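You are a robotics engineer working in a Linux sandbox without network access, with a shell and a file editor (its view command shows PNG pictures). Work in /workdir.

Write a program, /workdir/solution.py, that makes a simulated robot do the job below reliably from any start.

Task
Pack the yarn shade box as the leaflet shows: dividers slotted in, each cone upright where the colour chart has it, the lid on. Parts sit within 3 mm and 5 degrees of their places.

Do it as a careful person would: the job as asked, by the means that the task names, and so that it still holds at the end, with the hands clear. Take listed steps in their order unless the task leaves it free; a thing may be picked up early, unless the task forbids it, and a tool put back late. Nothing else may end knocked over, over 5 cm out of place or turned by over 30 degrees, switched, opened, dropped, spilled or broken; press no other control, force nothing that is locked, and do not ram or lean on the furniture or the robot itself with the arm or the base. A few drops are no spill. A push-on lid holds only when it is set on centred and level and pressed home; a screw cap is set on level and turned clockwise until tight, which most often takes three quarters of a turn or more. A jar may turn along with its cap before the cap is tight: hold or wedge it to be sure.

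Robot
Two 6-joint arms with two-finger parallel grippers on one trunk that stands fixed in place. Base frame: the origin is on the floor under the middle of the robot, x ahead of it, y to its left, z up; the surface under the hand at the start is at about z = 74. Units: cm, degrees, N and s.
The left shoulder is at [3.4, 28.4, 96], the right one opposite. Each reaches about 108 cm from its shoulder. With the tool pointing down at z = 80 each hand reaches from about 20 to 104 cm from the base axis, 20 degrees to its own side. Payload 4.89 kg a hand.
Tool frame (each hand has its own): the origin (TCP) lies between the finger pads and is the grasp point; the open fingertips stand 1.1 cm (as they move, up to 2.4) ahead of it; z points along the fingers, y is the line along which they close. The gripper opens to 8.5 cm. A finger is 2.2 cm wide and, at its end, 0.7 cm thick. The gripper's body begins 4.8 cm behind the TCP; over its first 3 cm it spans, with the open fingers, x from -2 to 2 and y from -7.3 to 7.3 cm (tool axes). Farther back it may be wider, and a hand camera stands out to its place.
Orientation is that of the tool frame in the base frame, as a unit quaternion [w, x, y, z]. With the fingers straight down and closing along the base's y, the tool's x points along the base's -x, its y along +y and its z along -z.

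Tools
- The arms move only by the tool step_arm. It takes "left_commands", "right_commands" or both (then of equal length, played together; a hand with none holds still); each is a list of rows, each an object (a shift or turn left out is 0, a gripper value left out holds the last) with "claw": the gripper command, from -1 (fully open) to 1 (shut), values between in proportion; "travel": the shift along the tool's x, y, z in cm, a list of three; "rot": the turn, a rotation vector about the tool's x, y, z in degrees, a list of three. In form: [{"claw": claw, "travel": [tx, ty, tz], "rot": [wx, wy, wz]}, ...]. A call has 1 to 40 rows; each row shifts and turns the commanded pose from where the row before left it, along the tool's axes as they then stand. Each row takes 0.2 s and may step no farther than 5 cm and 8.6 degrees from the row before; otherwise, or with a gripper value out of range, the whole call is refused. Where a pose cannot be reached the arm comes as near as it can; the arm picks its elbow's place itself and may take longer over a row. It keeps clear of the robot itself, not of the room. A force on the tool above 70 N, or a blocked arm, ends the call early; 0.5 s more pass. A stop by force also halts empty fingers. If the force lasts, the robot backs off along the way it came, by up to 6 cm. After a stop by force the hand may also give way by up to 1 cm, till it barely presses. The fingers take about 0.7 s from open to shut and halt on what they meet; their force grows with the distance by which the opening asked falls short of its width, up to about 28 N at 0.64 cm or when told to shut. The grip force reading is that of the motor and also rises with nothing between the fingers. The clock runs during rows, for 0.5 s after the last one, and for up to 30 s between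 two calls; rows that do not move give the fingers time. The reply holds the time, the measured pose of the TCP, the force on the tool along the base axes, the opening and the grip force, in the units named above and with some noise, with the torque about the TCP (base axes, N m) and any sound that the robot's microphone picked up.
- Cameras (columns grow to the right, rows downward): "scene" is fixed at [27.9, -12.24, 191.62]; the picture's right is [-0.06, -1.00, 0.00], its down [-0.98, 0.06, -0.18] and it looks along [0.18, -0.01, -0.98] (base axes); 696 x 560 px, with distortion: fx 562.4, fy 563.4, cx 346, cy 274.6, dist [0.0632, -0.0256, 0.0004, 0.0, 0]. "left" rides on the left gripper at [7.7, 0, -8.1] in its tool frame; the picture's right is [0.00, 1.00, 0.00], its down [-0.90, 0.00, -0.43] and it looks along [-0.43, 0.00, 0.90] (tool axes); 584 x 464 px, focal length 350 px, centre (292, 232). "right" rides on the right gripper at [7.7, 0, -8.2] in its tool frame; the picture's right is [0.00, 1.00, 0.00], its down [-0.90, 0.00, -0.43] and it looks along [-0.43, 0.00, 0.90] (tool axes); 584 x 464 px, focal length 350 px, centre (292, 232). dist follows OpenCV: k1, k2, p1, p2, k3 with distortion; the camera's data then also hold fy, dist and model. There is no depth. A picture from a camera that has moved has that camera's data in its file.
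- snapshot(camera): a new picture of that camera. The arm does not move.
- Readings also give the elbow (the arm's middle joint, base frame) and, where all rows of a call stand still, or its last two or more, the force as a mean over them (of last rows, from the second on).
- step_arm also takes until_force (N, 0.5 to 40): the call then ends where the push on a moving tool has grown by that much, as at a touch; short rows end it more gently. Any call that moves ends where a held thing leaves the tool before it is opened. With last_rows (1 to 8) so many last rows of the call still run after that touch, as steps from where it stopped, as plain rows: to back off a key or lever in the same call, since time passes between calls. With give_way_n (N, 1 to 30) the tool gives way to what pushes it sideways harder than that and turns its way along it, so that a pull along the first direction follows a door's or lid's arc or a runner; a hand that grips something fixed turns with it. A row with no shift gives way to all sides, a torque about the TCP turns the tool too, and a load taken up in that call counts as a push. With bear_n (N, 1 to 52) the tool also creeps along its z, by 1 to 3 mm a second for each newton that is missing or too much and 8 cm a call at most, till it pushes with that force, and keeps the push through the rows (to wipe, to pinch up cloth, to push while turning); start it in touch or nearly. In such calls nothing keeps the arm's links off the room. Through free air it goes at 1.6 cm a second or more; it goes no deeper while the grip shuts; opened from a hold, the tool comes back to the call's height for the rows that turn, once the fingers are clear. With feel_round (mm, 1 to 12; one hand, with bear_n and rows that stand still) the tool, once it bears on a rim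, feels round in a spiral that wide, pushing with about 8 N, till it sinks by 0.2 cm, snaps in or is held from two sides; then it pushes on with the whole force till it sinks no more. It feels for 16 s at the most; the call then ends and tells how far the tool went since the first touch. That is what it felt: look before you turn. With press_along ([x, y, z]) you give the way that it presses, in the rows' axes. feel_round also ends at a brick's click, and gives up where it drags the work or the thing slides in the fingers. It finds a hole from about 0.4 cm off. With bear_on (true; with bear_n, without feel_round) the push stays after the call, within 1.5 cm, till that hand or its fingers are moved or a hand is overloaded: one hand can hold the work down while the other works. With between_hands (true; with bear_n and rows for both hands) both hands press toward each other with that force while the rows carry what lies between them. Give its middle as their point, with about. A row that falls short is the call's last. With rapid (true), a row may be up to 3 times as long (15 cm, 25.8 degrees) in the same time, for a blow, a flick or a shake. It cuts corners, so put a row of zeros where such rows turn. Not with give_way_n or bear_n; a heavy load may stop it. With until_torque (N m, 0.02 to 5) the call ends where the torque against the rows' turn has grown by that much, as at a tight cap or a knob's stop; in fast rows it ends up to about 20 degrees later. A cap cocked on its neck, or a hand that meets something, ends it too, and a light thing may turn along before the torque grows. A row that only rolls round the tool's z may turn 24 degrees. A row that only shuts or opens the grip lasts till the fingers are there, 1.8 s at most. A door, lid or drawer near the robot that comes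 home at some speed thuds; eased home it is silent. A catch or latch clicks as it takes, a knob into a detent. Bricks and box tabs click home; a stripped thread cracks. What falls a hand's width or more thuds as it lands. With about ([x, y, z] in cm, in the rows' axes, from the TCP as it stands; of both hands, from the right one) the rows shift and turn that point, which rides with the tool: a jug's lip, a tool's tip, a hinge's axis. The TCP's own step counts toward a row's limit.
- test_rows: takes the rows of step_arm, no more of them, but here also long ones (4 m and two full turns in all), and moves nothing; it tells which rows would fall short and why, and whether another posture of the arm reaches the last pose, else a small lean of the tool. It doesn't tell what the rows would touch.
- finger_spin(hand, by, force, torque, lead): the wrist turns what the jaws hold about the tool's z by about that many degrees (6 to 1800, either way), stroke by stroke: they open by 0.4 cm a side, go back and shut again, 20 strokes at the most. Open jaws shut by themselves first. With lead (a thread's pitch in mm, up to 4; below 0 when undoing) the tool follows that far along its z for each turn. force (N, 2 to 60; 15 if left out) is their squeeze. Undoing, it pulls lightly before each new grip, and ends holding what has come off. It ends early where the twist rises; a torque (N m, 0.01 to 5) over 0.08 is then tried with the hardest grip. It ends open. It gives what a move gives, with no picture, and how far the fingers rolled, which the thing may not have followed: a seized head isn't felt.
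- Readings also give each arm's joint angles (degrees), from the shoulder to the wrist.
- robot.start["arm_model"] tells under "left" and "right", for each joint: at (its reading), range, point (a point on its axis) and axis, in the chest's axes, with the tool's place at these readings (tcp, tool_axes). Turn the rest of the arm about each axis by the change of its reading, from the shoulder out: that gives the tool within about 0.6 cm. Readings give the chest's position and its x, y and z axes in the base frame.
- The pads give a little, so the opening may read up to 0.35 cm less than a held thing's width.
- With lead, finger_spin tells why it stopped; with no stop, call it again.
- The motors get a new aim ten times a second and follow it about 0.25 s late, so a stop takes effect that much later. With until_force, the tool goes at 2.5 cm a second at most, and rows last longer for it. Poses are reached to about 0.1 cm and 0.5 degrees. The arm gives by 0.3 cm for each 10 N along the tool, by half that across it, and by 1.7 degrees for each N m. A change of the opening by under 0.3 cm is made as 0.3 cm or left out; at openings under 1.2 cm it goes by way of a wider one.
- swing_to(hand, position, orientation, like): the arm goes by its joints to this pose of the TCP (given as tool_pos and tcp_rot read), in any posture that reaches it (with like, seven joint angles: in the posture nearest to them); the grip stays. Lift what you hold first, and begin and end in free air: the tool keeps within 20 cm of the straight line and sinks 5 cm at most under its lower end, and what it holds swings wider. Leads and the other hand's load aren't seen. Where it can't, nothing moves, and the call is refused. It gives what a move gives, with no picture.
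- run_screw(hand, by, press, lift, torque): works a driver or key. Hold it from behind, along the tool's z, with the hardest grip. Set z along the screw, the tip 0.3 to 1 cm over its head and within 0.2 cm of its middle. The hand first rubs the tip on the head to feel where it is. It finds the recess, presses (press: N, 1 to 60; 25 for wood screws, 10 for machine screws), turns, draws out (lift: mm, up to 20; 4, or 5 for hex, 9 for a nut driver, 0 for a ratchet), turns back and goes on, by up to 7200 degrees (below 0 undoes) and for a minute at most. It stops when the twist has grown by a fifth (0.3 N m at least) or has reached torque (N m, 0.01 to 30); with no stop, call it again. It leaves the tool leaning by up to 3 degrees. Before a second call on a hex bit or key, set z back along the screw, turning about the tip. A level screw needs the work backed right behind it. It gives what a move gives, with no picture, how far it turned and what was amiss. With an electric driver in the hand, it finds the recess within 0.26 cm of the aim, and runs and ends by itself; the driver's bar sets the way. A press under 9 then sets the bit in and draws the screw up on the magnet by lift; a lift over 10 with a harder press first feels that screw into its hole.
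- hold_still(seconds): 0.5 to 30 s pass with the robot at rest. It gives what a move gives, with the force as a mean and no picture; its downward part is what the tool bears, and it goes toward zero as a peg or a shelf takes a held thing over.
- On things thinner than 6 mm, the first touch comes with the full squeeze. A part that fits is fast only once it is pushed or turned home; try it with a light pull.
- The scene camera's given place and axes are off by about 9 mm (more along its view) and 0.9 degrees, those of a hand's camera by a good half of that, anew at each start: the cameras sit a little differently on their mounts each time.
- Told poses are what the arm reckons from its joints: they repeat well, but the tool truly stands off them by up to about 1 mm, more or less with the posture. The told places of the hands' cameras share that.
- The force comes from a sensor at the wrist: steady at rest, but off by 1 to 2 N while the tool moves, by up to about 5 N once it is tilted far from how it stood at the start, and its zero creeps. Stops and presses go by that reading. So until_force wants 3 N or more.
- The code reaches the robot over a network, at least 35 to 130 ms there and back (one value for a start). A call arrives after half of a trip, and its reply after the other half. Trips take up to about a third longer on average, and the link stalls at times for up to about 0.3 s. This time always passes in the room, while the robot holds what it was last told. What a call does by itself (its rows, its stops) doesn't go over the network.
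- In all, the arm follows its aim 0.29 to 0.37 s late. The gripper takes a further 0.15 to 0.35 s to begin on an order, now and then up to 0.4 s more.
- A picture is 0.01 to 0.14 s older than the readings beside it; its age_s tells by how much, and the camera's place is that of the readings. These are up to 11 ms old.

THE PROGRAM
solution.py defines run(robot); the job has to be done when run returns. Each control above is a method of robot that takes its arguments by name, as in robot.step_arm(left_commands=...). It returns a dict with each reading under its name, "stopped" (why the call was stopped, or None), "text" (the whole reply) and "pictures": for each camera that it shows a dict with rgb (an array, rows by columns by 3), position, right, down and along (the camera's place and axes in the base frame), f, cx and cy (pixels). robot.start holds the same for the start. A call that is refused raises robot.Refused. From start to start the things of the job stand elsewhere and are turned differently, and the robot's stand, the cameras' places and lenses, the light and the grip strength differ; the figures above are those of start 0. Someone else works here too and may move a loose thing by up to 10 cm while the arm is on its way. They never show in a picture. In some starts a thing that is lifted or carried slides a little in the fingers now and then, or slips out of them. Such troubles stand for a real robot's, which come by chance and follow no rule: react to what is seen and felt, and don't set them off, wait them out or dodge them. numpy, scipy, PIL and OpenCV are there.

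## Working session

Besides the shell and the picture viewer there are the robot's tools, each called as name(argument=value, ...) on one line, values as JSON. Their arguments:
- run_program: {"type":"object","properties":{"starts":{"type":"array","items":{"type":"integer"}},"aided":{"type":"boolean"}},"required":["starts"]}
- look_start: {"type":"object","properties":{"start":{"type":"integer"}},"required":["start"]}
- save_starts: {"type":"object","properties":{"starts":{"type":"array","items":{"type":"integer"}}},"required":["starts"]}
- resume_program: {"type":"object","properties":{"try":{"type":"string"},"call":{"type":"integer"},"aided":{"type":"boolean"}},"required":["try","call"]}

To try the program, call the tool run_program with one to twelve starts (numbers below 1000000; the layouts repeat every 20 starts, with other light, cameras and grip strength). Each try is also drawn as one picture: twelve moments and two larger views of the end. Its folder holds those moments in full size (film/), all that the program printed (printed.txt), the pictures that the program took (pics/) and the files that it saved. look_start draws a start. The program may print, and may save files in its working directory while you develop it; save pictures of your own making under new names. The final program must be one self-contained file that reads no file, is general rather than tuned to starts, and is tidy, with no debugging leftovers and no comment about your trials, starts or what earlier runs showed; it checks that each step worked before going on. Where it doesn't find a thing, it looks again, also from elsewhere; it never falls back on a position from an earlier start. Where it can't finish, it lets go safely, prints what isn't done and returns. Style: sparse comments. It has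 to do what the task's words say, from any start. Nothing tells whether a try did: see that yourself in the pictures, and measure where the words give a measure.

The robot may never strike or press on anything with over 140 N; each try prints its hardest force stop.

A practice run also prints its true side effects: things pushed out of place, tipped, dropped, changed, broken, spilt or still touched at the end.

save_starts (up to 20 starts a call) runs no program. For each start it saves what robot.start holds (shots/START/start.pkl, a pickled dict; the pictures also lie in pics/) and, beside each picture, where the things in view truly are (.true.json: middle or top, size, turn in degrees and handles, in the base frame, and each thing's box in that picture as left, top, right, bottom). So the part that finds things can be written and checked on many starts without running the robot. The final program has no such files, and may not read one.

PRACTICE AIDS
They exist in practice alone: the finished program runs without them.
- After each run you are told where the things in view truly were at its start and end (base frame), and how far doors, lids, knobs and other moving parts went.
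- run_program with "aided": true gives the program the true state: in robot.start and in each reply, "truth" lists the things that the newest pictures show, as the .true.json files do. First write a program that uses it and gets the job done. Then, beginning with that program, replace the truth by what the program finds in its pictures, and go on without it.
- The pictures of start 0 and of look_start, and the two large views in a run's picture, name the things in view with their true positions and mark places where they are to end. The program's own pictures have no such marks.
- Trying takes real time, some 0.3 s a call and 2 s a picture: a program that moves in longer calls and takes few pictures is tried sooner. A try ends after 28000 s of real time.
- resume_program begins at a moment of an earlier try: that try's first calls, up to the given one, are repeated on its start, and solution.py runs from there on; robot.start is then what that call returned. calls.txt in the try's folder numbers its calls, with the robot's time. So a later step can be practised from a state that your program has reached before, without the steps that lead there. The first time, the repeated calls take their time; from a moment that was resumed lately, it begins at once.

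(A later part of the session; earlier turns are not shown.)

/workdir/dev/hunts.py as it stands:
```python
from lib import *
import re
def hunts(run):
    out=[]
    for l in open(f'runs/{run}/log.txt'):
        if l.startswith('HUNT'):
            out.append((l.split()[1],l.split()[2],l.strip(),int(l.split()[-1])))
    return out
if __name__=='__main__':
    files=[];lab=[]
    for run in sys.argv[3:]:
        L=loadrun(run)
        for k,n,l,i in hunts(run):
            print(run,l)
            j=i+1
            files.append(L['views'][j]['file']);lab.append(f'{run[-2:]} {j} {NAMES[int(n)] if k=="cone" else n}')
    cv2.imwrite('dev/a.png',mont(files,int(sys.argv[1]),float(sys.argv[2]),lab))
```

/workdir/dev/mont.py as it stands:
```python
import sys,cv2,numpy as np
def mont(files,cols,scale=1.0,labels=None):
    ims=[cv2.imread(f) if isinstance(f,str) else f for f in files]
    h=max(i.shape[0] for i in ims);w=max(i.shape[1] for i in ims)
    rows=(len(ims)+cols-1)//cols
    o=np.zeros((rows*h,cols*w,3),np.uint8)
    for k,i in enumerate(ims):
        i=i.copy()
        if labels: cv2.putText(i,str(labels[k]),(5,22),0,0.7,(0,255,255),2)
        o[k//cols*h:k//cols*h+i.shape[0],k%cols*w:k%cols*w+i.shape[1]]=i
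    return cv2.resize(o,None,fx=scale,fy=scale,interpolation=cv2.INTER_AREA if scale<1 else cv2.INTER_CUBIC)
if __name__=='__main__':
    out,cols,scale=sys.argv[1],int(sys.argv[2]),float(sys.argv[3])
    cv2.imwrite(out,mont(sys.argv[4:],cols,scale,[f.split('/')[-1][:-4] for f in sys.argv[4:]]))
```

```bash
cd /workdir; cat src/e_things.py; cat src/f_search.py; cat src/z_debug.py
```

```text
class Slab:
    def __init__(self, half, low, high, paint, middle=(0, 0)):
        self.low, self.high = np.r_[np.subtract(middle, half), low], np.r_[np.add(middle, half), high]
        self.corners = np.array(list(product(*zip(self.low, self.high))))
        self.paint = paint

    def skin(self, spacing):
        """Rows of surface point, normal times area, paint."""
        size, rows = self.high - self.low, []
        counts = np.ceil(size / spacing)
        ticks = [low + (np.arange(n) + 0.5) * s / n for low, s, n in zip(self.low, size, counts)]
        for axis, (sign, end) in product(range(3), ((-1, self.low), (1, self.high))):
            points = list(product(*ticks[:axis], [end[axis]], *ticks[axis + 1:]))
            normal = sign * np.eye(3)[axis] * size.prod() / size[axis] / len(points)
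            rows += [[*point, *normal, self.paint] for point in points]
        return np.array(rows)


class Lathe:
    def __init__(self, *profile):
        """The profile runs from the top to the bottom as (radius, z, paint up to there)."""
        self.profile = np.array(profile, float)
        self.corners = np.concatenate([circle(r, z, 12)[0] for r, z, _ in profile])
        self.paint = int(profile[len(profile) // 2][2])

    def skin(self, spacing):
        rows = []
        for start, end in zip(self.profile, self.profile[1:]):
            rings = int(np.ceil(np.linalg.norm((end - start)[:2]) / spacing))
            dr, dz, _ = (end - start) / rings
            for ring in np.arange(rings) + 0.5:
                radius = start[0] + ring * dr
                points, _, inward = circle(radius, start[1] + ring * dz, int(2 * np.pi * radius / spacing) + 2)
                normals = (dr * Z + dz * inward) * 2 * np.pi * radius / len(points)
                rows.append(np.c_[points, normals, np.full(len(points), end[2])])
        return np.concatenate(rows)


class Thing:
    """A rigid thing with its last known pose."""

    def __init__(self, name, *pieces):
        self.name, self.pieces, self.pose = name, pieces, None
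        self.points = self.skin(0.4)[:, :3]
        self.middle = (self.points.min(0) + self.points.max(0)) / 2

    def skin(self, spacing):
        return np.concatenate([piece.skin(spacing) for piece in self.pieces])

    def hide_in(self, view, pose):
        for piece in self.pieces:
            view.hide(pose(piece.corners))


def new_box():
    half, middle = np.subtract(OUTER, INNER) / 2, np.add(OUTER, INNER) / 2
    walls = [Slab((half[0], OUTER[1]), FLOOR, RIM, CREAM, (s * middle[0], 0)) for s in (-1, 1)]
    walls += [Slab((OUTER[0], half[1]), FLOOR, RIM, CREAM, (0, s * middle[1])) for s in (-1, 1)]
    return Thing("box", *walls, Slab(BASE, 0, FLOOR, NAVY))


class Card(Thing):
    """A divider. Its frame lies in the middle of its top edge, x along it."""
    grain = 1.2

    def __init__(self, length):
        name = "long divider" if length == LONG else "short divider"
        super().__init__(name, Slab((length / 2, CARD / 2), -CARD_HEIGHT, 0, CREAM))
        self.length = length

    def edges(self, view, pose):
        """The face toward the camera and, on a standing divider, the far side of its upper edge."""
        near = np.copysign(CARD / 2, pose.inverse()(view.camera.p)[1])
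        face = Pose((0, near, -CARD_HEIGHT / 2), turn(90 * X))
        edges = np.array(placed(rectangle((self.length / 2, CARD_HEIGHT / 2), 0), face))
        if abs(pose.R[2, 2]) < 0.8:
            return edges
        end, z = self.length / 2 - 0.5, 0 if pose.R[2, 2] > 0 else -CARD_HEIGHT
        return np.concatenate([edges, segments(((-end, -near, z), (end, -near, z), near * Y))], axis=1)

    def turns(self, rng, count):
        roll = rng.choice([0, 60, 90, 90, 120], count) + rng.normal(0, 8, count)
        return Rotation.from_euler("ZYX", np.c_[rng.uniform(0, 180, count), rng.normal(0, 9, count), roll], True)

    def righted(self, views, pose):
        """Tells the top edge from the bottom edge by the notches."""
        places, depth = ((-1, 0, 1), -0.9) if self.length == LONG else ((-0.5, 0.5), 0.9 - CARD_HEIGHT)
        points = np.array([[(n * PITCH + x, 0, depth + z) for x in np.linspace(-0.9, 0.9, 19)]
                           for n in places for z in (-0.4, 0, 0.4)])

        def notches(pose):
            total = 0.0
            for view in views:
                rgb, seen = view.colours(pose(points))
                light = np.log(rgb + 10)
                odd = np.linalg.norm(light - light[:, [0]], axis=2), np.linalg.norm(light - light[:, [-1]], axis=2)
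                total += np.minimum(np.minimum(*odd)[:, 5:-5].max(1), 0.5) @ seen.all(1)
            return total

        flipped = pose @ Pose(-CARD_HEIGHT * Z, turn(180 * X))
        return max(pose, flipped, key=notches)


class Cone(Thing):
    """A cone of yarn. Its frame lies on top of its core."""
    grain = 0.8

    def __init__(self, shade):
        step, foot = SHOULDER - CONE_HEIGHT, 0.35 - CONE_HEIGHT
        super().__init__(NAMES[shade] + " cone", Lathe(
            (0, 0, TAN), (CORE_R, 0, TAN), (CORE_R, step, TAN), (SHOULDER_R, step, shade),
            (HEM_R, HEM - CONE_HEIGHT, shade), (FOOT_R, foot, shade), (FOOT_R, -CONE_HEIGHT, TAN),
            (0, -CONE_HEIGHT, TAN)))

    def edges(self, view, pose):
        return cone_edges(view, pose, CONE_HEIGHT)

    def turns(self, rng, count):
        return Rotation.from_quat(rng.normal(size=(count, 4)))

    def righted(self, views, pose):
        return pose


class Lid(Thing):
    """Its frame lies in the middle of its lower edge."""
    grain = 2.2

    def __init__(self):
        knob = Lathe((0, KNOB_TOP, TAN), (KNOB_R, KNOB_TOP, TAN), (KNOB_R, LID_HEIGHT, TAN))
        super().__init__("lid", Slab(LID, 0, LID_HEIGHT, NAVY), knob)

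    def edges(self, view, pose):
        return LID_EDGES

    def turns(self, rng, count):
        return Rotation.from_euler("ZYX", np.c_[rng.uniform(0, 180, count), rng.normal(0, 12, (count, 2))], True)

    def righted(self, views, pose):
        return pose


def palette_of(views, box):
    """The RGB of every paint in this camera, from the rim and floor of the empty box and the bench around it."""
    def colour(half, z):
        samples = [view.colours(box(rectangle(half, z)[0])) for view in views]
        return np.median(np.concatenate([rgb[seen] for rgb, seen in samples]), axis=0)

    cream = colour(np.add(OUTER, INNER) / 2, RIM)
    return np.array([*PAINTS * cream, colour((5, 3), FLOOR), colour(np.add(BASE, 2.5), 0)])


def likeness(view, paints, others, width):
    """Maps from -1 to 1 of how well each paint explains the picture; other things count as unknown."""
    palette = view.arm.palette
    rgb, floor = view.rgb[::2, ::2], 0.14 * palette[CREAM].mean()
    apart = {}
    for paint in {*paints, CREAM, TAN, NAVY, BENCH}:
        light = np.clip(rgb.sum(2, keepdims=True) / palette[paint].sum(), 0.2, 1.6)
        apart[paint] = np.linalg.norm(np.log((rgb + floor) / (light * palette[paint] + floor)), axis=2)
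    rivals = [apart[paint] for paint in apart if paint not in paints]
    rival = np.minimum(np.min(rivals, axis=0), 0.2)
    maps = {paint: np.float32(np.clip((rival - apart[paint]) / 0.04, -1, 1)) for paint in paints}
    for thing in others:
        for piece in thing.pieces:
            mask = np.zeros(rgb.shape[:2], np.uint8)
            pixels = np.clip(view.project(thing.pose(piece.corners)) / 2, -3000, 3000)
            cv2.fillConvexPoly(mask, cv2.convexHull(np.int32(pixels)), 1)
            mask = cv2.dilate(mask, np.ones((3, 3), np.uint8)) > 0
            for paint, image in maps.items():
                if piece.paint == paint or piece.paint != NAVY:
                    alike = np.linalg.norm(unit(palette[paint]) - unit(palette[piece.paint])) < 0.07
                    image[mask] = np.clip(image[mask], -0.3, 0.1 if alike else 1)
    for paint, image in maps.items():
        image = cv2.GaussianBlur(image * view.clear[::2, ::2], (0, 0), 1.5)
        maps[paint] = image - 2 * np.maximum(cv2.GaussianBlur(image, (0, 0), width), 0)
    return maps


def search(views, part, others, centre, radius, lowest, rng):
    """The likeliest poses of a part near the centre, from the colours of its surface in all views."""
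    skin = part.skin(part.grain)
    points, normals, paints = np.float32(skin[:, :3] - part.middle), np.float32(skin[:, 3:6]), skin[:, 6].astype(int)
    width = np.median(np.ptp(points, axis=0))
    maps = [likeness(view, set(paints), others, 0.4 * width * view.f / np.linalg.norm(view.camera.p - centre))
            for view in views]

    def score(middles, turns):
        R, total = np.float32(turns.as_matrix()), 0.0
        world = points @ R.transpose(0, 2, 1) + np.float32(middles)[:, None]
        for view, images in zip(views, maps):
            toward = np.einsum("ni,nij->nj", unit(view.camera.p - middles), R)
            area, pixels = np.maximum(toward @ normals.T, 0), view.project(world) / 2
            for paint, image in images.items():
                total += (area[:, paints == paint] * view.sample(image, pixels[:, paints == paint])).sum(1)
        return total / len(views) - 10 * np.maximum(lowest - world[..., 2].min(1), 0)

    cloud = centre + rng.uniform(-1, 1, (60000, 3)) * [radius, radius, 5]
    votes = sum(view.sample(images[part.pieces[0].paint], view.project(cloud.reshape(-1, 100, 3)) / 2).ravel()
                for view, images in zip(views, maps))
    turns = part.turns(rng, 3000)
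    anchors = points[rng.integers(len(points), size=3000)] * 0.7
    middles = cloud[rng.choice(np.argsort(-votes)[:300], 3000)] - turns.apply(anchors)
    values = score(middles, turns)
    reach = np.maximum(np.linalg.norm(np.abs(points).max(0) * (1 - np.eye(3)), axis=1), 2)
    for step, keep in zip(np.geomspace(1.2, 0.1, 24), np.geomspace(200, 8, 24).astype(int)):
        order = distinct(values, middles, turns, step)[:keep]
        brood = np.tile(order, 1000 // keep + 4)
        noise = rng.normal(0, step, (len(brood), 6)) * (rng.random((len(brood), 6)) < 0.5)
        noise[:len(order)] = 0
        middles = middles[brood] + turns[brood].apply(noise[:, :3])
        turns = turns[brood] * Rotation.from_rotvec(noise[:, 3:] / reach)
        values = score(middles, turns).reshape(-1, len(order))
        best = values.argmax(0) * len(order) + np.arange(len(order))
        values, middles, turns = values.max(0), middles[best], turns[best]
    return [(values[i], Pose(middles[i], turns[i].as_matrix()) @ Pose(-part.middle))
            for i in distinct(values, middles, turns, 1.0)]


def distinct(values, middles, turns, cell):
    """Indices from the best value down, without near copies."""
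    order = np.argsort(-values)
    keys = np.round(np.c_[middles / (2 * cell), turns.apply(Z) * 1.5][order])
    return order[np.sort(np.unique(keys, axis=0, return_index=True)[1])]


def unhidden(part, cloud):
    """The part's edges as a model for fit, without those that lie behind the cloud's points."""
    tree = cKDTree(cloud)

    def model(view, pose):
        edges = part.edges(view, pose)
        points = pose(edges[0])
        rays = points[:, None] + unit(view.camera.p - points)[:, None] * np.arange(0.5, 9, 0.3)[:, None]
        free = tree.query(rays, distance_upper_bound=0.3)[0].min(1) > 0.3
        return edges[:, free] if free.any() else edges
    return model


_run, _look, _send = run, Arm.look, Arm.send
_views, _calls = [], []


def _dlook(self):
    import sys
    snap = self.robot.snapshot(camera=self.side)
    v = View(snap["pictures"][self.side], self)
    f = sys._getframe(1)
    names = []
    while f and len(names) < 3:
        names.append(f.f_code.co_name); f = f.f_back
    _views.append(dict(side=self.side, tool=(v.tool.p, v.tool.R), opening=v.opening, mount=self.mount.copy(),
                       table=self.table, told=(v.told.p, v.told.R), where=names, time=self.reading["time"],
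                       truth=snap.get("truth")))
    return v


def _dsend(self, rows, **options):
    s = _send(self, rows, **options)
    r = self.reading
    _calls.append({k: v for k, v in r.items() if k != "pictures"})
    extra = [l for l in r["text"].split("\n") if not l.startswith(("time", "left", "right", "chest"))]
    if s or extra:
        extra = [l for l in extra if "as much as was asked" not in l] + [l for l in r["text"].split("\n") if "out of reach" in l]
        if extra:
            print("   !!", r["time"], self.side, extra, self.pose.p, self.opening)
    return 'TOUCH' if s and 'as much as was asked' in s else s


Arm.look, Arm.send = _dlook, _dsend


def run(robot):
    import pickle, traceback, sys
    np.set_printoptions(suppress=True, linewidth=200, precision=3)
    out, sys.stdout = sys.stdout, open("log.txt", "w", buffering=1)
    try:
        _run(robot)
    except Exception:
        traceback.print_exc(file=sys.stdout)
    finally:
        pickle.dump(dict(views=_views, calls=_calls), open("log.pkl", "wb"))
        sys.stdout = out
        print(open("log.txt").read().count("TROUBLE"), "troubles", "Traceback" in open("log.txt").read())
```

```bash
cd /workdir; cat old/e_job_draft.py; cat dev/t6.py
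```

```text
def cell_place(number):
    """Where the top of the chart's shade of that index belongs, in the box's frame."""
    return np.array([(number % 4 - 1.5) * PITCH, (1 - number // 4) * PITCH, FLOOR + CONE_HEIGHT])


def like(pose, yaw):
    """Of the two half-turn twins of a pose, the one nearer to that yaw."""
    return pose if abs(wrap(pose.yaw - yaw)) < 90 else pose @ flat((0, 0, 0), 180)


def require(condition, otherwise):
    if not condition:
        raise Failure(otherwise)


class Job:
    def __init__(self, robot):
        self.left, self.right = Arm(robot, "left"), Arm(robot, "right")
        self.box = None
        self.cards, self.cones, self.packed = [], [], []

    def spots(self, arm):
        return [np.array([x, y * arm.sign, arm.table + 4]) for x in (60, 48, 72) for y in (3, 32, -12)]

    def in_box(self, p, margin=0.0):
        return bool(np.all(np.abs(self.box.inverse()(p)[:2]) < np.array(BASE) + margin))

    def survey_box(self, arm):
        for spot in ([] if self.box is None else [self.box.p]) + self.spots(arm):
            view = arm.inspect(spot, 46, tilt=8)
            box = view and find_box(view, spot, 26)
            if box:
                self.box = box if self.box is None else like(box, self.box.yaw)
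                return
        raise Failure("the box was not found")

    def track_box(self, view):
        """Refines the box's pose from a close picture; False if it is no longer there."""
        for number in self.packed:
            view.hide(cone_hull(self.box(cell_place(number))))
        box, share = fit([view], RIM_EDGES, self.box.at_height(view.arm.table), (3, 3, 0.1, 0, 0, 10), (8, 3, 2))
        print("  box", (self.box.inverse() @ box).p, round(wrap(box.yaw - self.box.yaw), 2), round(share, 2), np.array(walls_seen(view, box)))
        if share < 0.6 or min(walls_seen(view, box)) < 1:
            return False
        self.box = level(box, view.arm.table)
        return True

    def prepare(self, arm):
        for _ in range(3):
            self.survey_box(arm)
            centre, heading = self.box.p + RIM * Z, arm.heading(self.box.p)
            across = heading + wrap(self.box.yaw + 90 - heading, 180)
            aside = 9 * turn(heading * Z) @ Y
            plan = [(across, -18, 0), (heading, 24, aside), (heading, 12, -aside), (heading - 85, 0, 0), (heading + 85, 0, 0)]
            views = [arm.inspect(centre + shift, 29, yaw, tilt) for yaw, tilt, shift in sorted(plan, key=lambda p: p[0])]
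            views = [view for view in views if view]
            mount, box, agreeing = calibrate(arm, views, self.box.at_height(arm.table))
            evidence = sum(label_evidence(view, box) for view in views)
            print(arm.side, "calibrated", mount.round(3), box.p.round(2), round(box.yaw, 2), round(agreeing, 2), round(evidence, 2))
            if agreeing > 0.75 and abs(evidence) > 0.4:
                arm.mount, arm.table = mount, box.p[2]
                self.box = box if evidence > 0 else box @ flat((0, 0, 0), 180)
                return
        raise Failure("the camera could not be calibrated")

    def locate_card(self, arm, length):
        """The nearest standing divider of that length, measured from its side."""
        for spot in [None] + [np.array([x, y, arm.table + 4]) for x, y in ((48, -33), (58, -28), (38, -33), (55, -45))]:
            if spot is not None:
                view = arm.inspect(spot, 36, yaw=0)
                self.cards = [c for c in find_cards(view, spot, 20) if not self.in_box(c[1].p, 1)] if view else []
                print("cards", [(n, c.p.round(2), round(c.yaw, 2)) for n, c in self.cards])
            for entry in sorted((c for c in self.cards if c[0] == length), key=lambda c: c[1].p[0])[:1]:
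                self.cards.remove(entry)
                card = entry[1]
                heading = arm.heading(card.p)
                view = arm.inspect(card.p, 24, heading + wrap(card.yaw + 90 - heading, 180), tilt=8)
                card = view and fit_card(view, card, length)
                if card:
                    return like(card, heading)
        raise Failure("no divider was found")

    def take_card(self, arm, length):
        card = self.locate_card(arm, length)
        grasp = Pose((fingertip(CARD) - 2.1) * Z, FLIP)
        arm.travel((card @ grasp).raised(4), arm.table + 15, opening=1.8, rest=1)
        near, share = fit([arm.look()], card_edges(length), card, (0, 3, 0, 0, 0, 5), (8, 3, 2))
        print("card", card.p, round(card.yaw, 2), "near", (card.inverse() @ near).p, round(near.yaw - card.yaw, 2), round(share, 2))
        require(share > 0.5, "the divider has moved")
        require(not arm.feel(near @ grasp, speed=1.0), "the fingers met something")
        arm.settle(near @ grasp, 0.06, 0.3, tries=1)
        require(0.1 < arm.grip(0) < 0.6, "the divider was missed")
        held = arm.pose.inverse() @ near
        arm.feel(arm.aim.raised(2), force=15)
        return held

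    def insert_card(self, length, place):
        arm = self.right
        held = self.take_card(arm, length)
        place = self.box.inverse() @ like(self.box @ place, arm.heading(self.box.p))
        for _ in range(3):
            lookout = self.box @ place @ Pose((-4.5 if length == LONG else -1.5, 0, 6.4)) @ held.inverse()
            arm.travel(lookout, arm.table + 13, rest=2)
            view = arm.look()
            require(arm.opening > 0.1, "the divider was dropped")
            card, share = fit([view], held_edge(view, view.tool @ held), view.tool @ held, (0, 1, 0, 0, 0, 5), (10, 4, 2))
            shift = card_shift(view, card, length)
            print("held", ((view.tool @ held).inverse() @ card).p, round(wrap(card.yaw - (view.tool @ held).yaw), 2), round(share, 2), shift)
            held = view.tool.inverse() @ card
            if shift is not None and abs(shift) > 0.12:
                held = held @ Pose(shift * X)
            view.hide(card([(x, y, z) for x in (-length / 2, 0) for y in (-0.3, 0.3) for z in (0, -CARD_HEIGHT)]))
            if self.track_box(view):
                break
            self.survey_box(arm)
        goal = self.box @ place @ held.inverse()
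        entry = CARD_HEIGHT
        arm.move(goal.raised(entry + 2.5))
        arm.settle(goal.raised(entry + 0.35))
        zero = arm.wrench

        def report(tag):
            e = goal.inverse() @ arm.pose
            w = np.r_[goal.R.T @ (arm.wrench - zero)[:3], goal.R.T @ (arm.wrench - zero)[3:]]
            print("  ", tag, arm.reading["stopped"], e.p.round(2), turn_of(e.R).round(2), w[:3].round(1), w[3:].round(2), arm.reading["time"])
            return abs(w[2]) > 1.0 or abs(w[4]) > 0.08
        report("hover")
        for depth in (0.22, 0.5):
            arm.follow([goal.raised(entry - depth)], rest=2)
            if report("probe"):
                for dy in (0.1, -0.1, 0.2, -0.2, 0.3, -0.3, 0):
                    arm.follow([goal.raised(entry - depth).nudged([0, dy, 0, 0, 0, 0])], rest=2)
                    if not report("wiggle"):
                        break
        stopped = arm.feel(goal.raised(-0.3), force=8, rest=2)
        report("down")
        arm.grip(1.8)
        arm.move(arm.aim.raised(6))
        arm.inspect(self.box.p + RIM * Z, 26, yaw=arm.heading(self.box.p) + wrap(goal.yaw + 90 - arm.heading(self.box.p), 180), tilt=-8)

    def note_cones(self, view, centre, radius):
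        """Updates the list of standing cones from a picture."""
        for top in find_discs(view, centre, radius, view.arm.table + CONE_HEIGHT, CORE_R):
            cone, share = fit_cone(view, Pose(top), reaches=(3, 2))
            shade = shade_of(view, cone.p)
            if shade is not None and not self.in_box(top):
                distance = np.linalg.norm(SHADES - shade, axis=1)
                print("  disc", cone.p, NAMES[distance.argmin()], round(distance.min(), 2), round(share, 2))
                if distance.min() < 0.25 and share > 0.6:
                    self.cones[distance.argmin()] = cone.p

    def locate_cone(self, arm, number):
        for spot in [np.array([x, y, arm.table + 4.0]) for x, y in ((42, 25), (42, 0), (62, 12), (80, 8), (80, 38), (60, 42), (42, 45), (62, -12))]:
            if number in self.cones:
                break
            view = arm.inspect(spot, 36, tilt=8)
            if view:
                self.note_cones(view, spot, 30)
        require(number in self.cones, "the cone was not found")
        return self.cones.pop(number)

    def cone_grasp(self, arm, top):
        for tilt in (0, -8, -16, -22, -28):
            R = tool_axes(arm.heading(top), tilt)
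            grasp = Pose(top - 2.1 * Z - R @ Z * fingertip(3.1) - 1.1 * np.sin(np.radians(tilt)) * Z, R)
            if arm.reaches(grasp, grasp.raised(8.5)):
                return grasp
        raise Failure("the cone is out of reach")

    def pack_cone(self, number):
        arm = self.left
        top = self.locate_cone(arm, number)
        grasp = self.cone_grasp(arm, top)
        arm.travel(grasp.raised(8.5), arm.table + 14, opening=5.2, rest=1)
        pose, share = fit_cone(arm.look(), Pose(top))
        print(NAMES[number], top, pose.p - top, round(share, 2), tool_angles(grasp.R))
        require(share > 0.6, "the cone has moved")
        grasp = grasp.shifted(pose.p - top)
        arm.move(grasp.raised(3))
        require(not arm.feel(grasp, speed=1.0, rest=1), "the fingers met something")
        near, share = fit_cone(arm.look(), pose)
        print("  near", near.p - pose.p, round(share, 2))
        require(share > 0.5, "the cone has moved")
        width = arm.grip(0)
        print("  width", width, arm.wrench)
        require(2.5 < width < 3.6, "the cone was missed")
        held = arm.pose.inverse() @ Pose(pose.p)
        tilt = tool_angles(grasp.R)[1]
        for _ in range(3):
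            R = tool_axes(arm.heading(self.box.p), tilt)
            arm.travel(Pose(self.box.p + 15 * Z + 1.5 * unit(R[:, 0] * [-1, -1, 0]), R), arm.table + 14.7, rest=1)
            view = arm.look()
            require(arm.opening > 1.2, "the cone was dropped")
            seen, share = fit_cone(view, view.tool @ held, (1, 1, 1, 8, 8, 0), (12, 6, 3, 2))
            print("  in hand", R.T @ (seen.p - (view.tool @ held).p), R.T @ turn_of(seen.R @ (view.tool @ held).R.T), round(share, 2), arm.opening)
            view.hide(cone_hull(seen.p))
            if self.track_box(view):
                break
            self.survey_box(arm)
        goal = Pose(self.box(cell_place(number)) - R @ held.p, R)
        arm.move(goal.at_height(arm.aim.p[2]), goal.raised(4.4))
        zero = arm.wrench
        stopped = arm.feel(goal.raised(-0.3), force=4, speed=1.0)
        print("  down", stopped, arm.pose.p - goal.p, arm.wrench - zero)
        arm.grip(4.2)
        arm.move(goal.raised(8), rest=1)
        view = arm.look()
        top = self.box(cell_place(number))
        pose, share = fit_cone(view, Pose(top), depth=2.4)
        print("  placed", pose.p - top, round(share, 2), arm.reading["time"])
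        self.packed.append(number)

    def locate_lid(self, arm):
        for spot in [np.array([x, y, arm.table + 6.0]) for x, y in ((72, -35), (60, -40), (75, -20), (50, -30))]:
            view = arm.inspect(spot, 44, tilt=0)
            lid = view and find_lid(view, spot, 26, arm.table)
            if lid:
                return lid
        raise Failure("the lid was not found")

    def close_box(self):
        arm, watcher = self.right, self.left
        watcher.park()
        view = arm.inspect(self.box.p + RIM * Z, 29, tilt=-10)
        require(self.track_box(view), "the box has moved")
        lid = self.locate_lid(arm)
        lid = like(lid, arm.heading(lid.p) + 90)
        grip = Pose((KNOB_TOP + fingertip(2.6) - 1.9) * Z, tool_axes(-90))
        arm.travel((lid @ grip).raised(7), arm.table + 18, opening=4.5, rest=1)
        near, share = fit([arm.look()], LID_EDGES, lid, LEVEL, (6, 3, 2), coloured=True)
        print("lid", lid.p, lid.yaw, near.p - lid.p, near.yaw - lid.yaw, share)
        require(share > 0.6, "the lid has moved")
        lid, grasp = near, near @ grip
        require(not arm.feel(grasp, speed=1.0, rest=1), "the fingers met something")
        print("width", arm.grip(0), arm.wrench)
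        held = arm.pose.inverse() @ lid
        arm.look()
        arm.move(grasp.raised(9), speed=2.5, rest=2)
        print("weight", arm.wrench)
        seat = like(self.box.raised(0.8), arm.heading(self.box.p) + 90)
        goal = seat @ held.inverse()
        clear = goal.raised(8.2).shifted(-7 * X)
        arm.move(Pose(clear.p, grasp.R), clear, goal.raised(8.2), speed=3, rest=2)
        view = arm.look()
        seen, share = fit([view], LID_EDGES, view.tool @ held, (1, 1, 1, 3, 3, 5), (10, 4, 2), coloured=True)
        e = (view.tool @ held).inverse() @ seen
        print("lid in hand", e.p, turn_of(e.R), share)
        view = watcher.inspect(self.box.p + 6 * Z, 48, yaw=-70, tilt=-28)
        arm.move(goal.raised(5), speed=2)
        arm.settle(goal.raised(4.0))
        watcher.look()
        zero = arm.wrench
        stopped = arm.feel(goal.raised(-0.9), force=8)
        print("lid down", stopped, arm.pose.p - goal.p, arm.wrench - zero)
        watcher.look()
        arm.grip(4.5)
        arm.move(arm.aim.raised(8))
        arm.park()
        watcher.look()
        watcher.park()
        arm.inspect(self.box.p + 6 * Z, 29)
        arm.park()

    def attempt(self, arm, step, *details):
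        for _ in range(3):
            try:
                return step(*details)
            except Failure as trouble:
                print("TROUBLE", trouble, arm.reading["time"])
                arm.look()
                arm.grip(min(arm.opening + 1.5, OPEN))
                arm.move(arm.aim.at_height(arm.table + 25), rest=1)
                arm.look()

    def run(self):
        self.cones = {}
        self.right.park()
        self.prepare(self.left)
        self.left.park()
        self.prepare(self.right)
        top = FLOOR + CARD_HEIGHT
        for y in (0.5, -0.5):
            self.attempt(self.right, self.insert_card, LONG, flat((0, y * PITCH, top), 0))
        for x in (-1, 0, 1):
            self.attempt(self.right, self.insert_card, SHORT, flat((x * PITCH, 0, top), 90))
        self.right.park()
        for number in range(12):
            self.attempt(self.left, self.pack_cone, number)
        self.attempt(self.right, self.close_box)


def run(robot):
    Job(robot).run()
from hunts import *
def tpose(t):
    return flat(np.array(t['centre']),t['yaw'])
def setup(run):
    L=loadrun(run); pal={}; mount={}; table={}
    for m in L['views']: mount[m['side']]=m['mount']; table[m['side']]=m['table']
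    tb=[t for t in L['views'][1]['truth'] if t['name']=='shade box'][0]
    for side in ('left','right'):
        idx=[i for i,m in enumerate(L['views']) if m['side']==side and 'prepare' in ''.join(m['where']) and 'survey_box' not in m['where'] or (m['side']==side and m['where'][1]=='<listcomp>' and m['where'][2]=='prepare')]
        pal[side]=palette_of([getview(L,i,mount[side]) for i in idx],tpose(tb).at_height(table[side]))
    return L,pal
def cases(runs):
  for run in runs:
    L,pal=setup(run); fallen=[]
    for k,n,l,i in hunts(run):
        views=[getview(L,j) for j in range(i,i+3)]
        for v in views: v.arm.palette=pal[v.arm.side]
        p=np.array([float(x) for x in l[l.rindex('[')+1:l.rindex(']')].split()])
        truth={}
        for j in range(i,i+3):
            for t in L['views'][j]['truth']: truth[(t['name'],tuple(t['centre']))]=t
        yield run,L,k,n,i,views,p,list(truth.values()),fallen
def others_of(truth,fallen,p,k):
    out=list(fallen)
    for t in truth:
        c=np.array(t['centre'])
        if t['name']=='shade box': b=new_box(); b.pose=tpose(t).at_height(74); out.append(b)
        elif 'divider' in t['name'] and t['tilt']<10 and 76.3<c[2]<76.7: b=Card(t['size'][0]); b.pose=tpose(t).raised(1.8); out.append(b)
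        elif 'cone' in t['name'] and k=='card': b=Cone(11); b.pose=tpose(t).raised(3); out.append(b)
    return out
if __name__=='__main__':
    ims=[]
    for run,L,k,n,i,views,p,truth,fallen in cases(sys.argv[1:]):
        part=Cone(int(n)) if k=='cone' else Card(float(n))
        oth=others_of(truth,fallen,p,k); t0=time.time()
        c=search(views,part,oth,np.r_[p[:2],79],16,74,np.random.default_rng(0)); t1=time.time()
        res=[]
        for val,pose in c[:8]:
            f,share=fit(views,unhidden(part,np.concatenate([o.pose(o.points) for o in oth])),pose,(1,1,1,15,15,15),(4,3,2),True)
            res.append((val,share,f,pose))
        res.sort(key=lambda r:-r[0]*r[1]**2); res=res[:3]; val,share,f,p0=res[0]
        f=part.righted(views,f)
        mid=f(part.middle)
        t=min((t for t in truth if ('cone' in t['name'] if k=='cone' else t['size'][0]==float(n))),key=lambda t:np.linalg.norm(t['centre']-mid))
        print(run[-2:],i,part.name,'t %.1f %.1f'%(t1-t0,time.time()-t1),'err',(mid-t['centre']).round(2),'tilt',round(np.degrees(np.arccos(f.R[2,2]))),t['tilt'],'pre',(p0(part.middle)-mid).round(1),['%.1f/%.2f'%r[:2] for r in res])
        if k=='card': part.pose=f; fallen.append(part)
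        v=views[1]; im=draw(v,[f(part.edges(v,f)[0]),f(np.zeros(3))],mask=False)
        m=likeness(v,{part.pieces[0].paint,TAN} if k=='cone' else {CREAM},oth,9)[part.pieces[0].paint]
        ims.append(np.hstack([cv2.resize(im,None,fx=.5,fy=.5,interpolation=cv2.INTER_AREA),cv2.cvtColor(np.uint8(127+127*m.clip(-1,1)),cv2.COLOR_GRAY2BGR)]))
    while len(ims)%3: ims.append(0*ims[0])
    cv2.imwrite('dev/a.png',np.vstack([np.hstack(ims[i:i+3]) for i in range(0,len(ims),3)]))
```

View /workdir/start0/pics/000_scene.png

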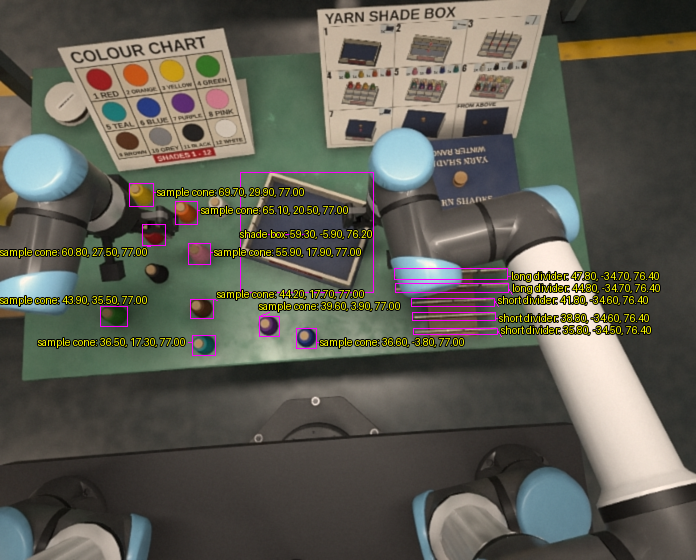

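```bash
cd /workdir; ls runs; cat dev/lib.py dev/show.py dev/hunts.py dev/collect_tail.py; ls runs/007_start5; head -60 runs/007_start5/log.txt
```

```text
002_start1
003_start0
004_start0
005_start0
005_start1
005_start2
006_start0
006_start1
007_start2
007_start3
007_start4
007_start5
007_start6
007_start7
008_start10
008_start11
008_start8
008_start9
009_start12
009_start13
009_start14
009_start15
009_start16
009_start17
009_start18
009_start19
import sys,glob,json,pickle,time,os
sys.path.insert(0,'/workdir/dev')
for f in sorted(glob.glob('/workdir/src/[a-y]_*.py')): exec(compile(open(f).read(),f,'exec'))
from mont import mont
np.set_printoptions(suppress=True,linewidth=200,precision=3)
class FakeArm:
    def __init__(s,pose,opening,mount=None,table=74.0): s.pose=pose;s.opening=opening;s.mount=np.zeros(6) if mount is None else np.array(mount);s.table=table
CAM=Pose([7.7,0,-8.2],np.array([[0,1,0],[-.903,0,-.43],[-.43,0,.903]]).T)
def mkview(pic,opening=8.5,mount=None):
    told=Pose(pic['position'], np.array([pic[k] for k in ("right","down","along")]).T)
    return View(pic,FakeArm(told@CAM.inverse(),opening,mount))
def draw(v,items=(),gain=1.0,mask=True):
    im=np.clip(v.rgb[...,::-1]*gain,0,255).astype(np.uint8).copy()
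    if mask:
        c,_=cv2.findContours(v.clear,cv2.RETR_LIST,cv2.CHAIN_APPROX_SIMPLE); cv2.drawContours(im,c,-1,(255,0,255),1)
    for P in items:
        for u in np.atleast_2d(v.project(P)):
            if abs(u).max()<5000: cv2.circle(im,(int(u[0]*16),int(u[1]*16)),10,(0,0,255),-1,cv2.LINE_AA,4)
    return im
def loadrun(d):
    d=d if d.startswith('runs') else 'runs/'+d
    L=pickle.load(open(d+'/log.pkl','rb'))
    files=sorted(f for f in glob.glob(d+'/pics/*.png') if not os.path.basename(f).startswith('000_'))
    files.sort(key=lambda f:int(os.path.basename(f).split('_')[0]))
    for m,f in zip(L['views'],files): m['file']=f
    assert len(files)==len(L['views']),(len(files),len(L['views']))
    return L
def getview(L,i,mount=None):
    m=L['views'][i]; pic=json.load(open(m['file'][:-3]+'json')); pic['rgb']=cv2.imread(m['file'])[...,::-1]
    a=FakeArm(Pose(*m['tool']),m['opening'],m['mount'] if mount is None else mount,m['table']); a.side=m['side']
    return View(pic,a)
from lib import *
L=loadrun(sys.argv[1])
if len(sys.argv)==2:
    for i,m in enumerate(L['views']): print(i,m['side'][0],m['time'],'/'.join(m['where']),m['tool'][0],m['opening'])
else:
    idx=[]
    for a in sys.argv[4:]:
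        idx+=list(range(int(a.split(':')[0]),int(a.split(':')[1]))) if ':' in a else [int(a)]
    cv2.imwrite('dev/a.png',mont([L['views'][i]['file'] for i in idx],int(sys.argv[2]),float(sys.argv[3]),idx))
from lib import *
import re
def hunts(run):
    out=[]
    for l in open(f'runs/{run}/log.txt'):
        if l.startswith('HUNT'):
            out.append((l.split()[1],l.split()[2],l.strip(),int(l.split()[-1])))
    return out
if __name__=='__main__':
    files=[];lab=[]
    for run in sys.argv[3:]:
        L=loadrun(run)
        for k,n,l,i in hunts(run):
            print(run,l)
            j=i+1
            files.append(L['views'][j]['file']);lab.append(f'{run[-2:]} {j} {NAMES[int(n)] if k=="cone" else n}')
    cv2.imwrite('dev/a.png',mont(files,int(sys.argv[1]),float(sys.argv[2]),lab))


def _hunt_views(arm, p, tag):
    arm.grip(OPEN)
    p = np.r_[p[:2], arm.table + 3]
    h = arm.heading(p)
    print("HUNT", tag, p, len(_views))
    for yaw, tilt in ((h - 70, -15), (h, 16), (h + 70, -15)):
        arm.inspect(p, 32, yaw, tilt)


def _drop_on(arm, goals, fraction, opening):
    poses = [arm.aim]
    for g in goals:
        poses += arm.path(poses[-1], g, 4.5)
    poses = poses[1:]
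    k = min(int(fraction * len(poses)), len(poses) - 1)
    rows = []
    for pose in poses[:40]:
        step = arm.aim.inverse() @ pose
        rows.append({"travel": step.p.tolist(), "rot": turn_of(step.R).tolist()})
        arm.aim = pose
    rows[max(k - 1, 0)]["claw"] = 1 - 2 * opening / OPEN
    arm.send(rows)
    arm.aim = arm.pose
    return poses[k].p


def _run(robot):
    job = Job(robot)
    job.cones = {}
    job.right.park(); job.prepare(job.left); job.left.park(); job.prepare(job.right)
    rng = np.random.default_rng(int(abs(job.box.p[0]) * 1000))
    top = FLOOR + CARD_HEIGHT
    plan = [(LONG, flat((0, y * PITCH, top), 0)) for y in (0.5, -0.5)] + [(SHORT, flat((x * PITCH, 0, top), 90)) for x in (-1, 0, 1)]
    good = MODE(rng)
    arm = job.right
    for n, (length, place) in enumerate(plan):
        if n < good:
            job.attempt(arm, job.insert_card, length, place)
            continue
        try:
            held = job.take_card(arm, length)
        except Failure as f:
            print("TROUBLE", f); arm.grip(3); arm.move(arm.aim.at_height(arm.table + 20)); continue
        place = like(job.box @ place, arm.heading(job.box.p))
        goal = (place @ held.inverse()).at_height(arm.table + 13)
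        p = _drop_on(arm, [arm.aim.at_height(arm.table + 13), goal], rng.uniform(0.2, 1.1), 2.0)
        _hunt_views(arm, p, f"card {length} placed {good}")
    if good < 5:
        return
    arm.park()
    arm = job.left
    for number in range(12):
        if rng.random() < 0.35:
            job.attempt(arm, job.pack_cone, number)
            continue
        try:
            top = job.locate_cone(arm, number)
            grasp = job.cone_grasp(arm, top)
            arm.travel(grasp.raised(8.5), arm.table + 14, opening=5.2, rest=1)
            pose, share = fit_cone(arm.look(), Pose(top))
            require(share > 0.6, "moved")
            grasp = grasp.shifted(pose.p - top)
            require(not arm.feel(grasp, speed=1.0, rest=1), "met")
            require(2.5 < arm.grip(0) < 3.6, "missed")
        except Failure as f:
            print("TROUBLE", f); arm.grip(5); arm.move(arm.aim.at_height(arm.table + 20)); continue
        goal = Pose(job.box(cell_place(number)), grasp.R).at_height(arm.table + 14.7)
        p = _drop_on(arm, [arm.aim.at_height(arm.table + 14.7), goal], rng.uniform(0.35, 1.0), 6.0)
        _hunt_views(arm, p, f"cone {number} packed {job.packed}")
calls.txt
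film
film.png
log.pkl
log.txt
pics
printed.txt
solution.py
left calibrated [-0.423  0.09   0.361  0.346 -0.149 -0.296] [68.99 -5.05 73.94] 89.92 0.99 -1.0
right calibrated [0.118 0.039 0.703 0.019 0.179 0.432] [69.1  -5.02 74.02] -90.09 0.98 1.0
cards [(23.2, array([ 61.47, -33.31,  78.22]), 92.83), (23.2, array([ 64.46, -33.14,  78.22]), 92.82), (16.6, array([ 58.47, -33.44,  78.22]), 92.83), (16.6, array([ 55.47, -33.64,  78.22]), 92.84), (16.6, array([ 52.48, -33.72,  78.22]), 92.83)]
card [ 61.45  -33.309  78.224] -87.17 near [ 0.    -0.055  0.   ] -0.01 0.97
held [ 0.     0.049 -0.   ] -0.21 0.97 -0.04335765791521604
  box [-0.036 -0.011 -0.022] 0.03 0.99 [1 2]
   hover None [ 0.    0.05 -4.01] [-0.08 -0.08 -0.4 ] [0. 0. 0.] [0. 0. 0.] 81.9
   probe None [-0.05 -0.01 -3.34] [-0.08 -0.24  0.09] [ 0.4  0.3 -0.6] [ 0.04 -0.04 -0.  ] 83.2
   probe None [-0.04 -0.01 -3.12] [ 0.   -0.32  0.09] [ 1.3  0.5 -2.6] [ 0.04 -0.22 -0.02] 84.4
   wiggle None [-0.01  0.14 -2.98] [0.08 0.24 0.09] [ 0.1 -0.2 -0.5] [ 0.03  0.02 -0.01] 85.6
   down stopped in row 9 (right hand): the force on the tool changed by as much as was asked; the commanded pose now lies on the row's line, as far along as the tool got [-0.01 -0.02 -0.  ] [0.08 0.41 0.09] [ 0.5  2.1 -7.8] [-0.01 -0.08 -0.02] 88.0
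card [ 64.452 -33.136  78.224] -87.17 near [ 0.    -0.049  0.   ] -0.03 0.98
held [ 0.    -0.006  0.   ] -0.11 0.88 -0.014222717758014992
  box [-0.059 -0.014 -0.002] -0.06 0.98 [1 2]
   hover None [ 0.06  0.07 -3.99] [ 0.57 -0.08 -0.22] [0. 0. 0.] [0. 0. 0.] 125.4
   probe None [-0.03 -0.01 -3.42] [-0.16 -0.16  0.1 ] [ 0.5  0.3 -0.8] [-0.01 -0.06 -0.02] 126.7
   probe None [ 0.01 -0.03 -3.23] [-0.08 -0.4   0.1 ] [ 1.9  0.9 -3.1] [ 0.01 -0.26 -0.08] 127.9
   wiggle None [-0.02  0.02 -3.23] [-0.   -0.32  0.26] [ 2.1 -0.2 -2.9] [ 0.02 -0.22  0.02] 129.2
   wiggle None [-0.02 -0.07 -3.2 ] [-0.24 -0.24  0.02] [ 1.2  1.8 -2.8] [-0.04 -0.17 -0.05] 130.4
   wiggle None [-0.06  0.23 -3.09] [-0.   0.   0.1] [-0.2 -1.3 -0.6] [ 0.01 -0.    0.  ] 131.6
   down stopped in row 9 (right hand): the force on the tool changed by as much as was asked; the commanded pose now lies on the row's line, as far along as the tool got [-0.01  0.02  0.01] [0.   0.33 0.27] [ 0.4  1.9 -7.3] [-0.   -0.05 -0.  ] 134.0
card [ 52.478 -33.756  78.224] -87.18 near [ 0.    -0.061  0.   ] -0.0 1.0
held [ 0.     0.126 -0.   ] -0.22 1.0 0.028942233896930847
  box [ 0.084 -0.029  0.322] -0.4 0.58 [1 0]
held [ 0.  0. -0.] 0.01 1.0 0.026192137650843023
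  box [-0.012  0.004 -0.021] 0.01 0.99 [1 1]
   hover None [ 0.07 -0.05 -3.99] [ 0.07 -0.    0.35] [0. 0. 0.] [0. 0. 0.] 174.8
   probe None [-0.03 -0.01 -3.32] [-0.39 -0.23 -0.11] [-0.1  0.1  0.3] [ 0.    0.02 -0.02] 176.0
   probe None [-0.04 -0.01 -3.16] [-0.39 -0.46 -0.11] [ 2.  -0.3 -2.3] [ 0.04 -0.19  0.01] 177.3
   wiggle None [-0.01  0.12 -3.09] [-0.39 -0.23 -0.11] [-0.2  0.1  0.1] [-0.   -0.01 -0.01] 178.5
   down stopped in row 9 (right hand): the force on the tool changed by as much as was asked; the commanded pose now lies on the row's line, as far along as the tool got [ 0.    0.08 -0.  ] [-0.39 -0.23 -0.11] [ 3.  -0.1 -6.8] [ 0.01 -0.01 -0.02] 180.9
card [ 55.61  -33.594  78.224] -87.4 near [ 0.    -0.036  0.   ] -0.0 1.0
held [-0.   -0.01 -0.  ] 0.02 1.0 0.036170735225942295
  box [-0.014  0.041  0.023] -0.05 0.99 [2 1]
   hover None [-0.04  0.05 -3.97] [-0.    0.    0.18] [0. 0. 0.] [0. 0. 0.] 215.9
   probe None [ 0.01 -0.04 -3.36] [-0.   -0.   -0.27] [-0.1  0.2  0.4] [-0.01  0.01 -0.01] 217.1
   probe None [ 0.   -0.06 -3.06] [ 0.    0.11 -0.27] [-0.2  0.3  0.2] [0.04 0.04 0.  ] 218.3
   down None [ 0.02 -0.07 -0.  ] [-0.   -0.   -0.27] [ 1.9 -0.4 -6.1] [ 0.05  0.28 -0.01] 220.8
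card [ 58.606 -33.491  78.224] -87.43 near [ 0.    -0.052  0.   ] -0.01 1.0
held [-0.     0.027 -0.   ] -0.1 1.0 0.10000000000000142
  box [0.008 0.016 0.007] 0.02 0.99 [1 1]
   hover None [ 0.01 -0.03 -3.96] [ 0.07 -0.    0.07] [0. 0. 0.] [0. 0. 0.] 256.4
   probe None [-0.01 -0.04 -3.34] [ 0.07 -0.    0.07] [-0.   0.2 -0.1] [-0.01  0.01 -0.01] 257.6
   probe None [-0.01 -0.04 -3.02] [ 0.07 -0.    0.07] [-0.   0.2  0.1] [ 0.02  0.01 -0.01] 258.9
   down stopped in row 9 (right hand): the force on the tool changed by as much as was asked; the commanded pose now lies on the row's line, as far along as the tool got [-0.   -0.02  0.  ] [-0.39 -0.23  0.07] [ 2.  -0.6 -6.4] [ 0.01 -0.03  0.  ] 261.3
  disc [56.106 11.635 79.941] brown 0.04 0.97
  disc [66.304 11.906 79.941] black 0.08 1.0
  disc [62.104 19.174 79.941] grey 0.08 0.87
  disc [72.609 19.985 79.941] white 0.04 0.95
  disc [50.334 25.777 79.941] pink 0.04 0.84
  disc [59.58  33.869 79.941] orange 0.03 0.97
  disc [55.177  1.09  79.941] blue 0.1 0.95
  disc [56.125 11.617 79.941] brown 0.08 0.95
  disc [66.309 11.908 79.941] black 0.08 0.98
  disc [62.135 19.183 79.941] grey 0.07 0.87
  disc [ 85.178 -10.417  79.941] green 0.1 0.92
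  disc [82.956 -0.066 79.941] purple 0.1 0.95
  disc [55.183  1.106 79.941] blue 0.11 0.95
  disc [56.141 11.631 79.941] brown 0.27 1.0
  disc [66.311 11.925 79.941] black 0.08 1.0
```

```bash
cd /workdir; grep -h '!!' runs/00[6-9]*/log.txt | sed -e 's/^ *!! [0-9.]* //' | cut -c1-230 | sed -e 's/[0-9.-]\+/N/g' | sed -e 's/\] \[.*//' | sort | uniq -c | sort -rn | head -30; echo; grep -B3 -A6 'TROUBLE' runs/007_start2/log.txt | cut -c1-260 | head -50; python3 dev/show.py 007_start5 3 0.8 47:50; python3 - <<'E'
import pickle
L=pickle.load(open('/workdir/runs/007_start5/log.pkl','rb'))
c=L['calls'][40]
print([k for k in c]); print(c['text'])
E
```

```text
     17 left TOUCH ["TOUCH"
     10 right TOUCH ["TOUCH"
      6 left ['heard: thud'
      3 right ['stopped in row N (right hand): the held thing left the tool; the commanded pose is now the measured one'
      1 right ['heard: thud'
      1 left ['stopped in row N (left hand): the held thing left the tool; the commanded pose is now the measured one'

  near [0.024 0.001 0.   ] 0.86
  width 3.07 [-0.92 -0.34  0.41  0.07 -0.17  0.02]
   !! 419.1 left ['stopped in row 10 (left hand): the held thing left the tool; the commanded pose is now the measured one'] [48.19 24.89 89.  ] 0.0
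TROUBLE the cone was dropped 419.1
  disc [45.183  9.87  79.994] pink 0.09 0.92
  disc [41.678 25.682 79.994] grey 0.23 0.96
  disc [46.446 32.898 79.994] purple 0.02 0.95
  disc [59.559 38.452 79.994] brown 0.1 0.95
  disc [63.053 50.907 79.994] white 0.3 0.25
purple [46.446 32.898 79.994] [0.006 0.025 0.   ] 0.93 [5.579 0.    0.   ]
['stopped', 'text', 'time', 'left_tool_pos', 'left_tcp_rot', 'left_force', 'left_mean force', 'left_moment', 'left_grip_width', 'left_grip_force', 'left_joint angles', 'left_elbow', 'right_tool_pos', 'right_tcp_rot', 'right_force', 'right_mean force', 'right_moment', 'right_grip_width', 'right_grip_force', 'right_joint angles', 'right_elbow', "right joints allow a turn about the tool's z of", 'chest position', 'chest axes', 'truth']
time: 118.6
left_tool_pos: [42.04, 54.05, 105.12]
left_tcp_rot: [-0.002, -0.327, 0.945, -0.001]
left_force: [-0.5, 0.1, 0.2]
left_mean force: [-0.71, 0.19, 0.31]
left_moment: [0.0, -0.08, 0.0]
left_grip_width: 8.51
left_grip_force: 0.0
left_joint angles: [-39.1, -17.7, 0.0, 118.2, 100.4, 90.0, -0.9]
left_elbow: [-3.6, 33.31, 136.51]
right_tool_pos: [66.21, -9.51, 85.21]
right_tcp_rot: [-0.002, -0.706, 0.708, 0.002]
right_force: [0.0, -0.1, 0.0]
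right_mean force: [0.08, 0.03, -0.11]
right_moment: [0.02, -0.02, 0.0]
right_grip_width: 0.28
right_grip_force: 18.7
right_joint angles: [17.0, 34.9, 0.0, 88.1, 122.8, 90.0, -72.7]
right_elbow: [29.11, -34.2, 130.8]
right joints allow a turn about the tool's z of: [240.0, -100.0]
chest position: [-0.0, -0.01, 96.0]
chest axes: [[1.0, 0.0, 0.0], [0.0, 1.0, 0.0], [0.0, 0.0, 1.0]]
```

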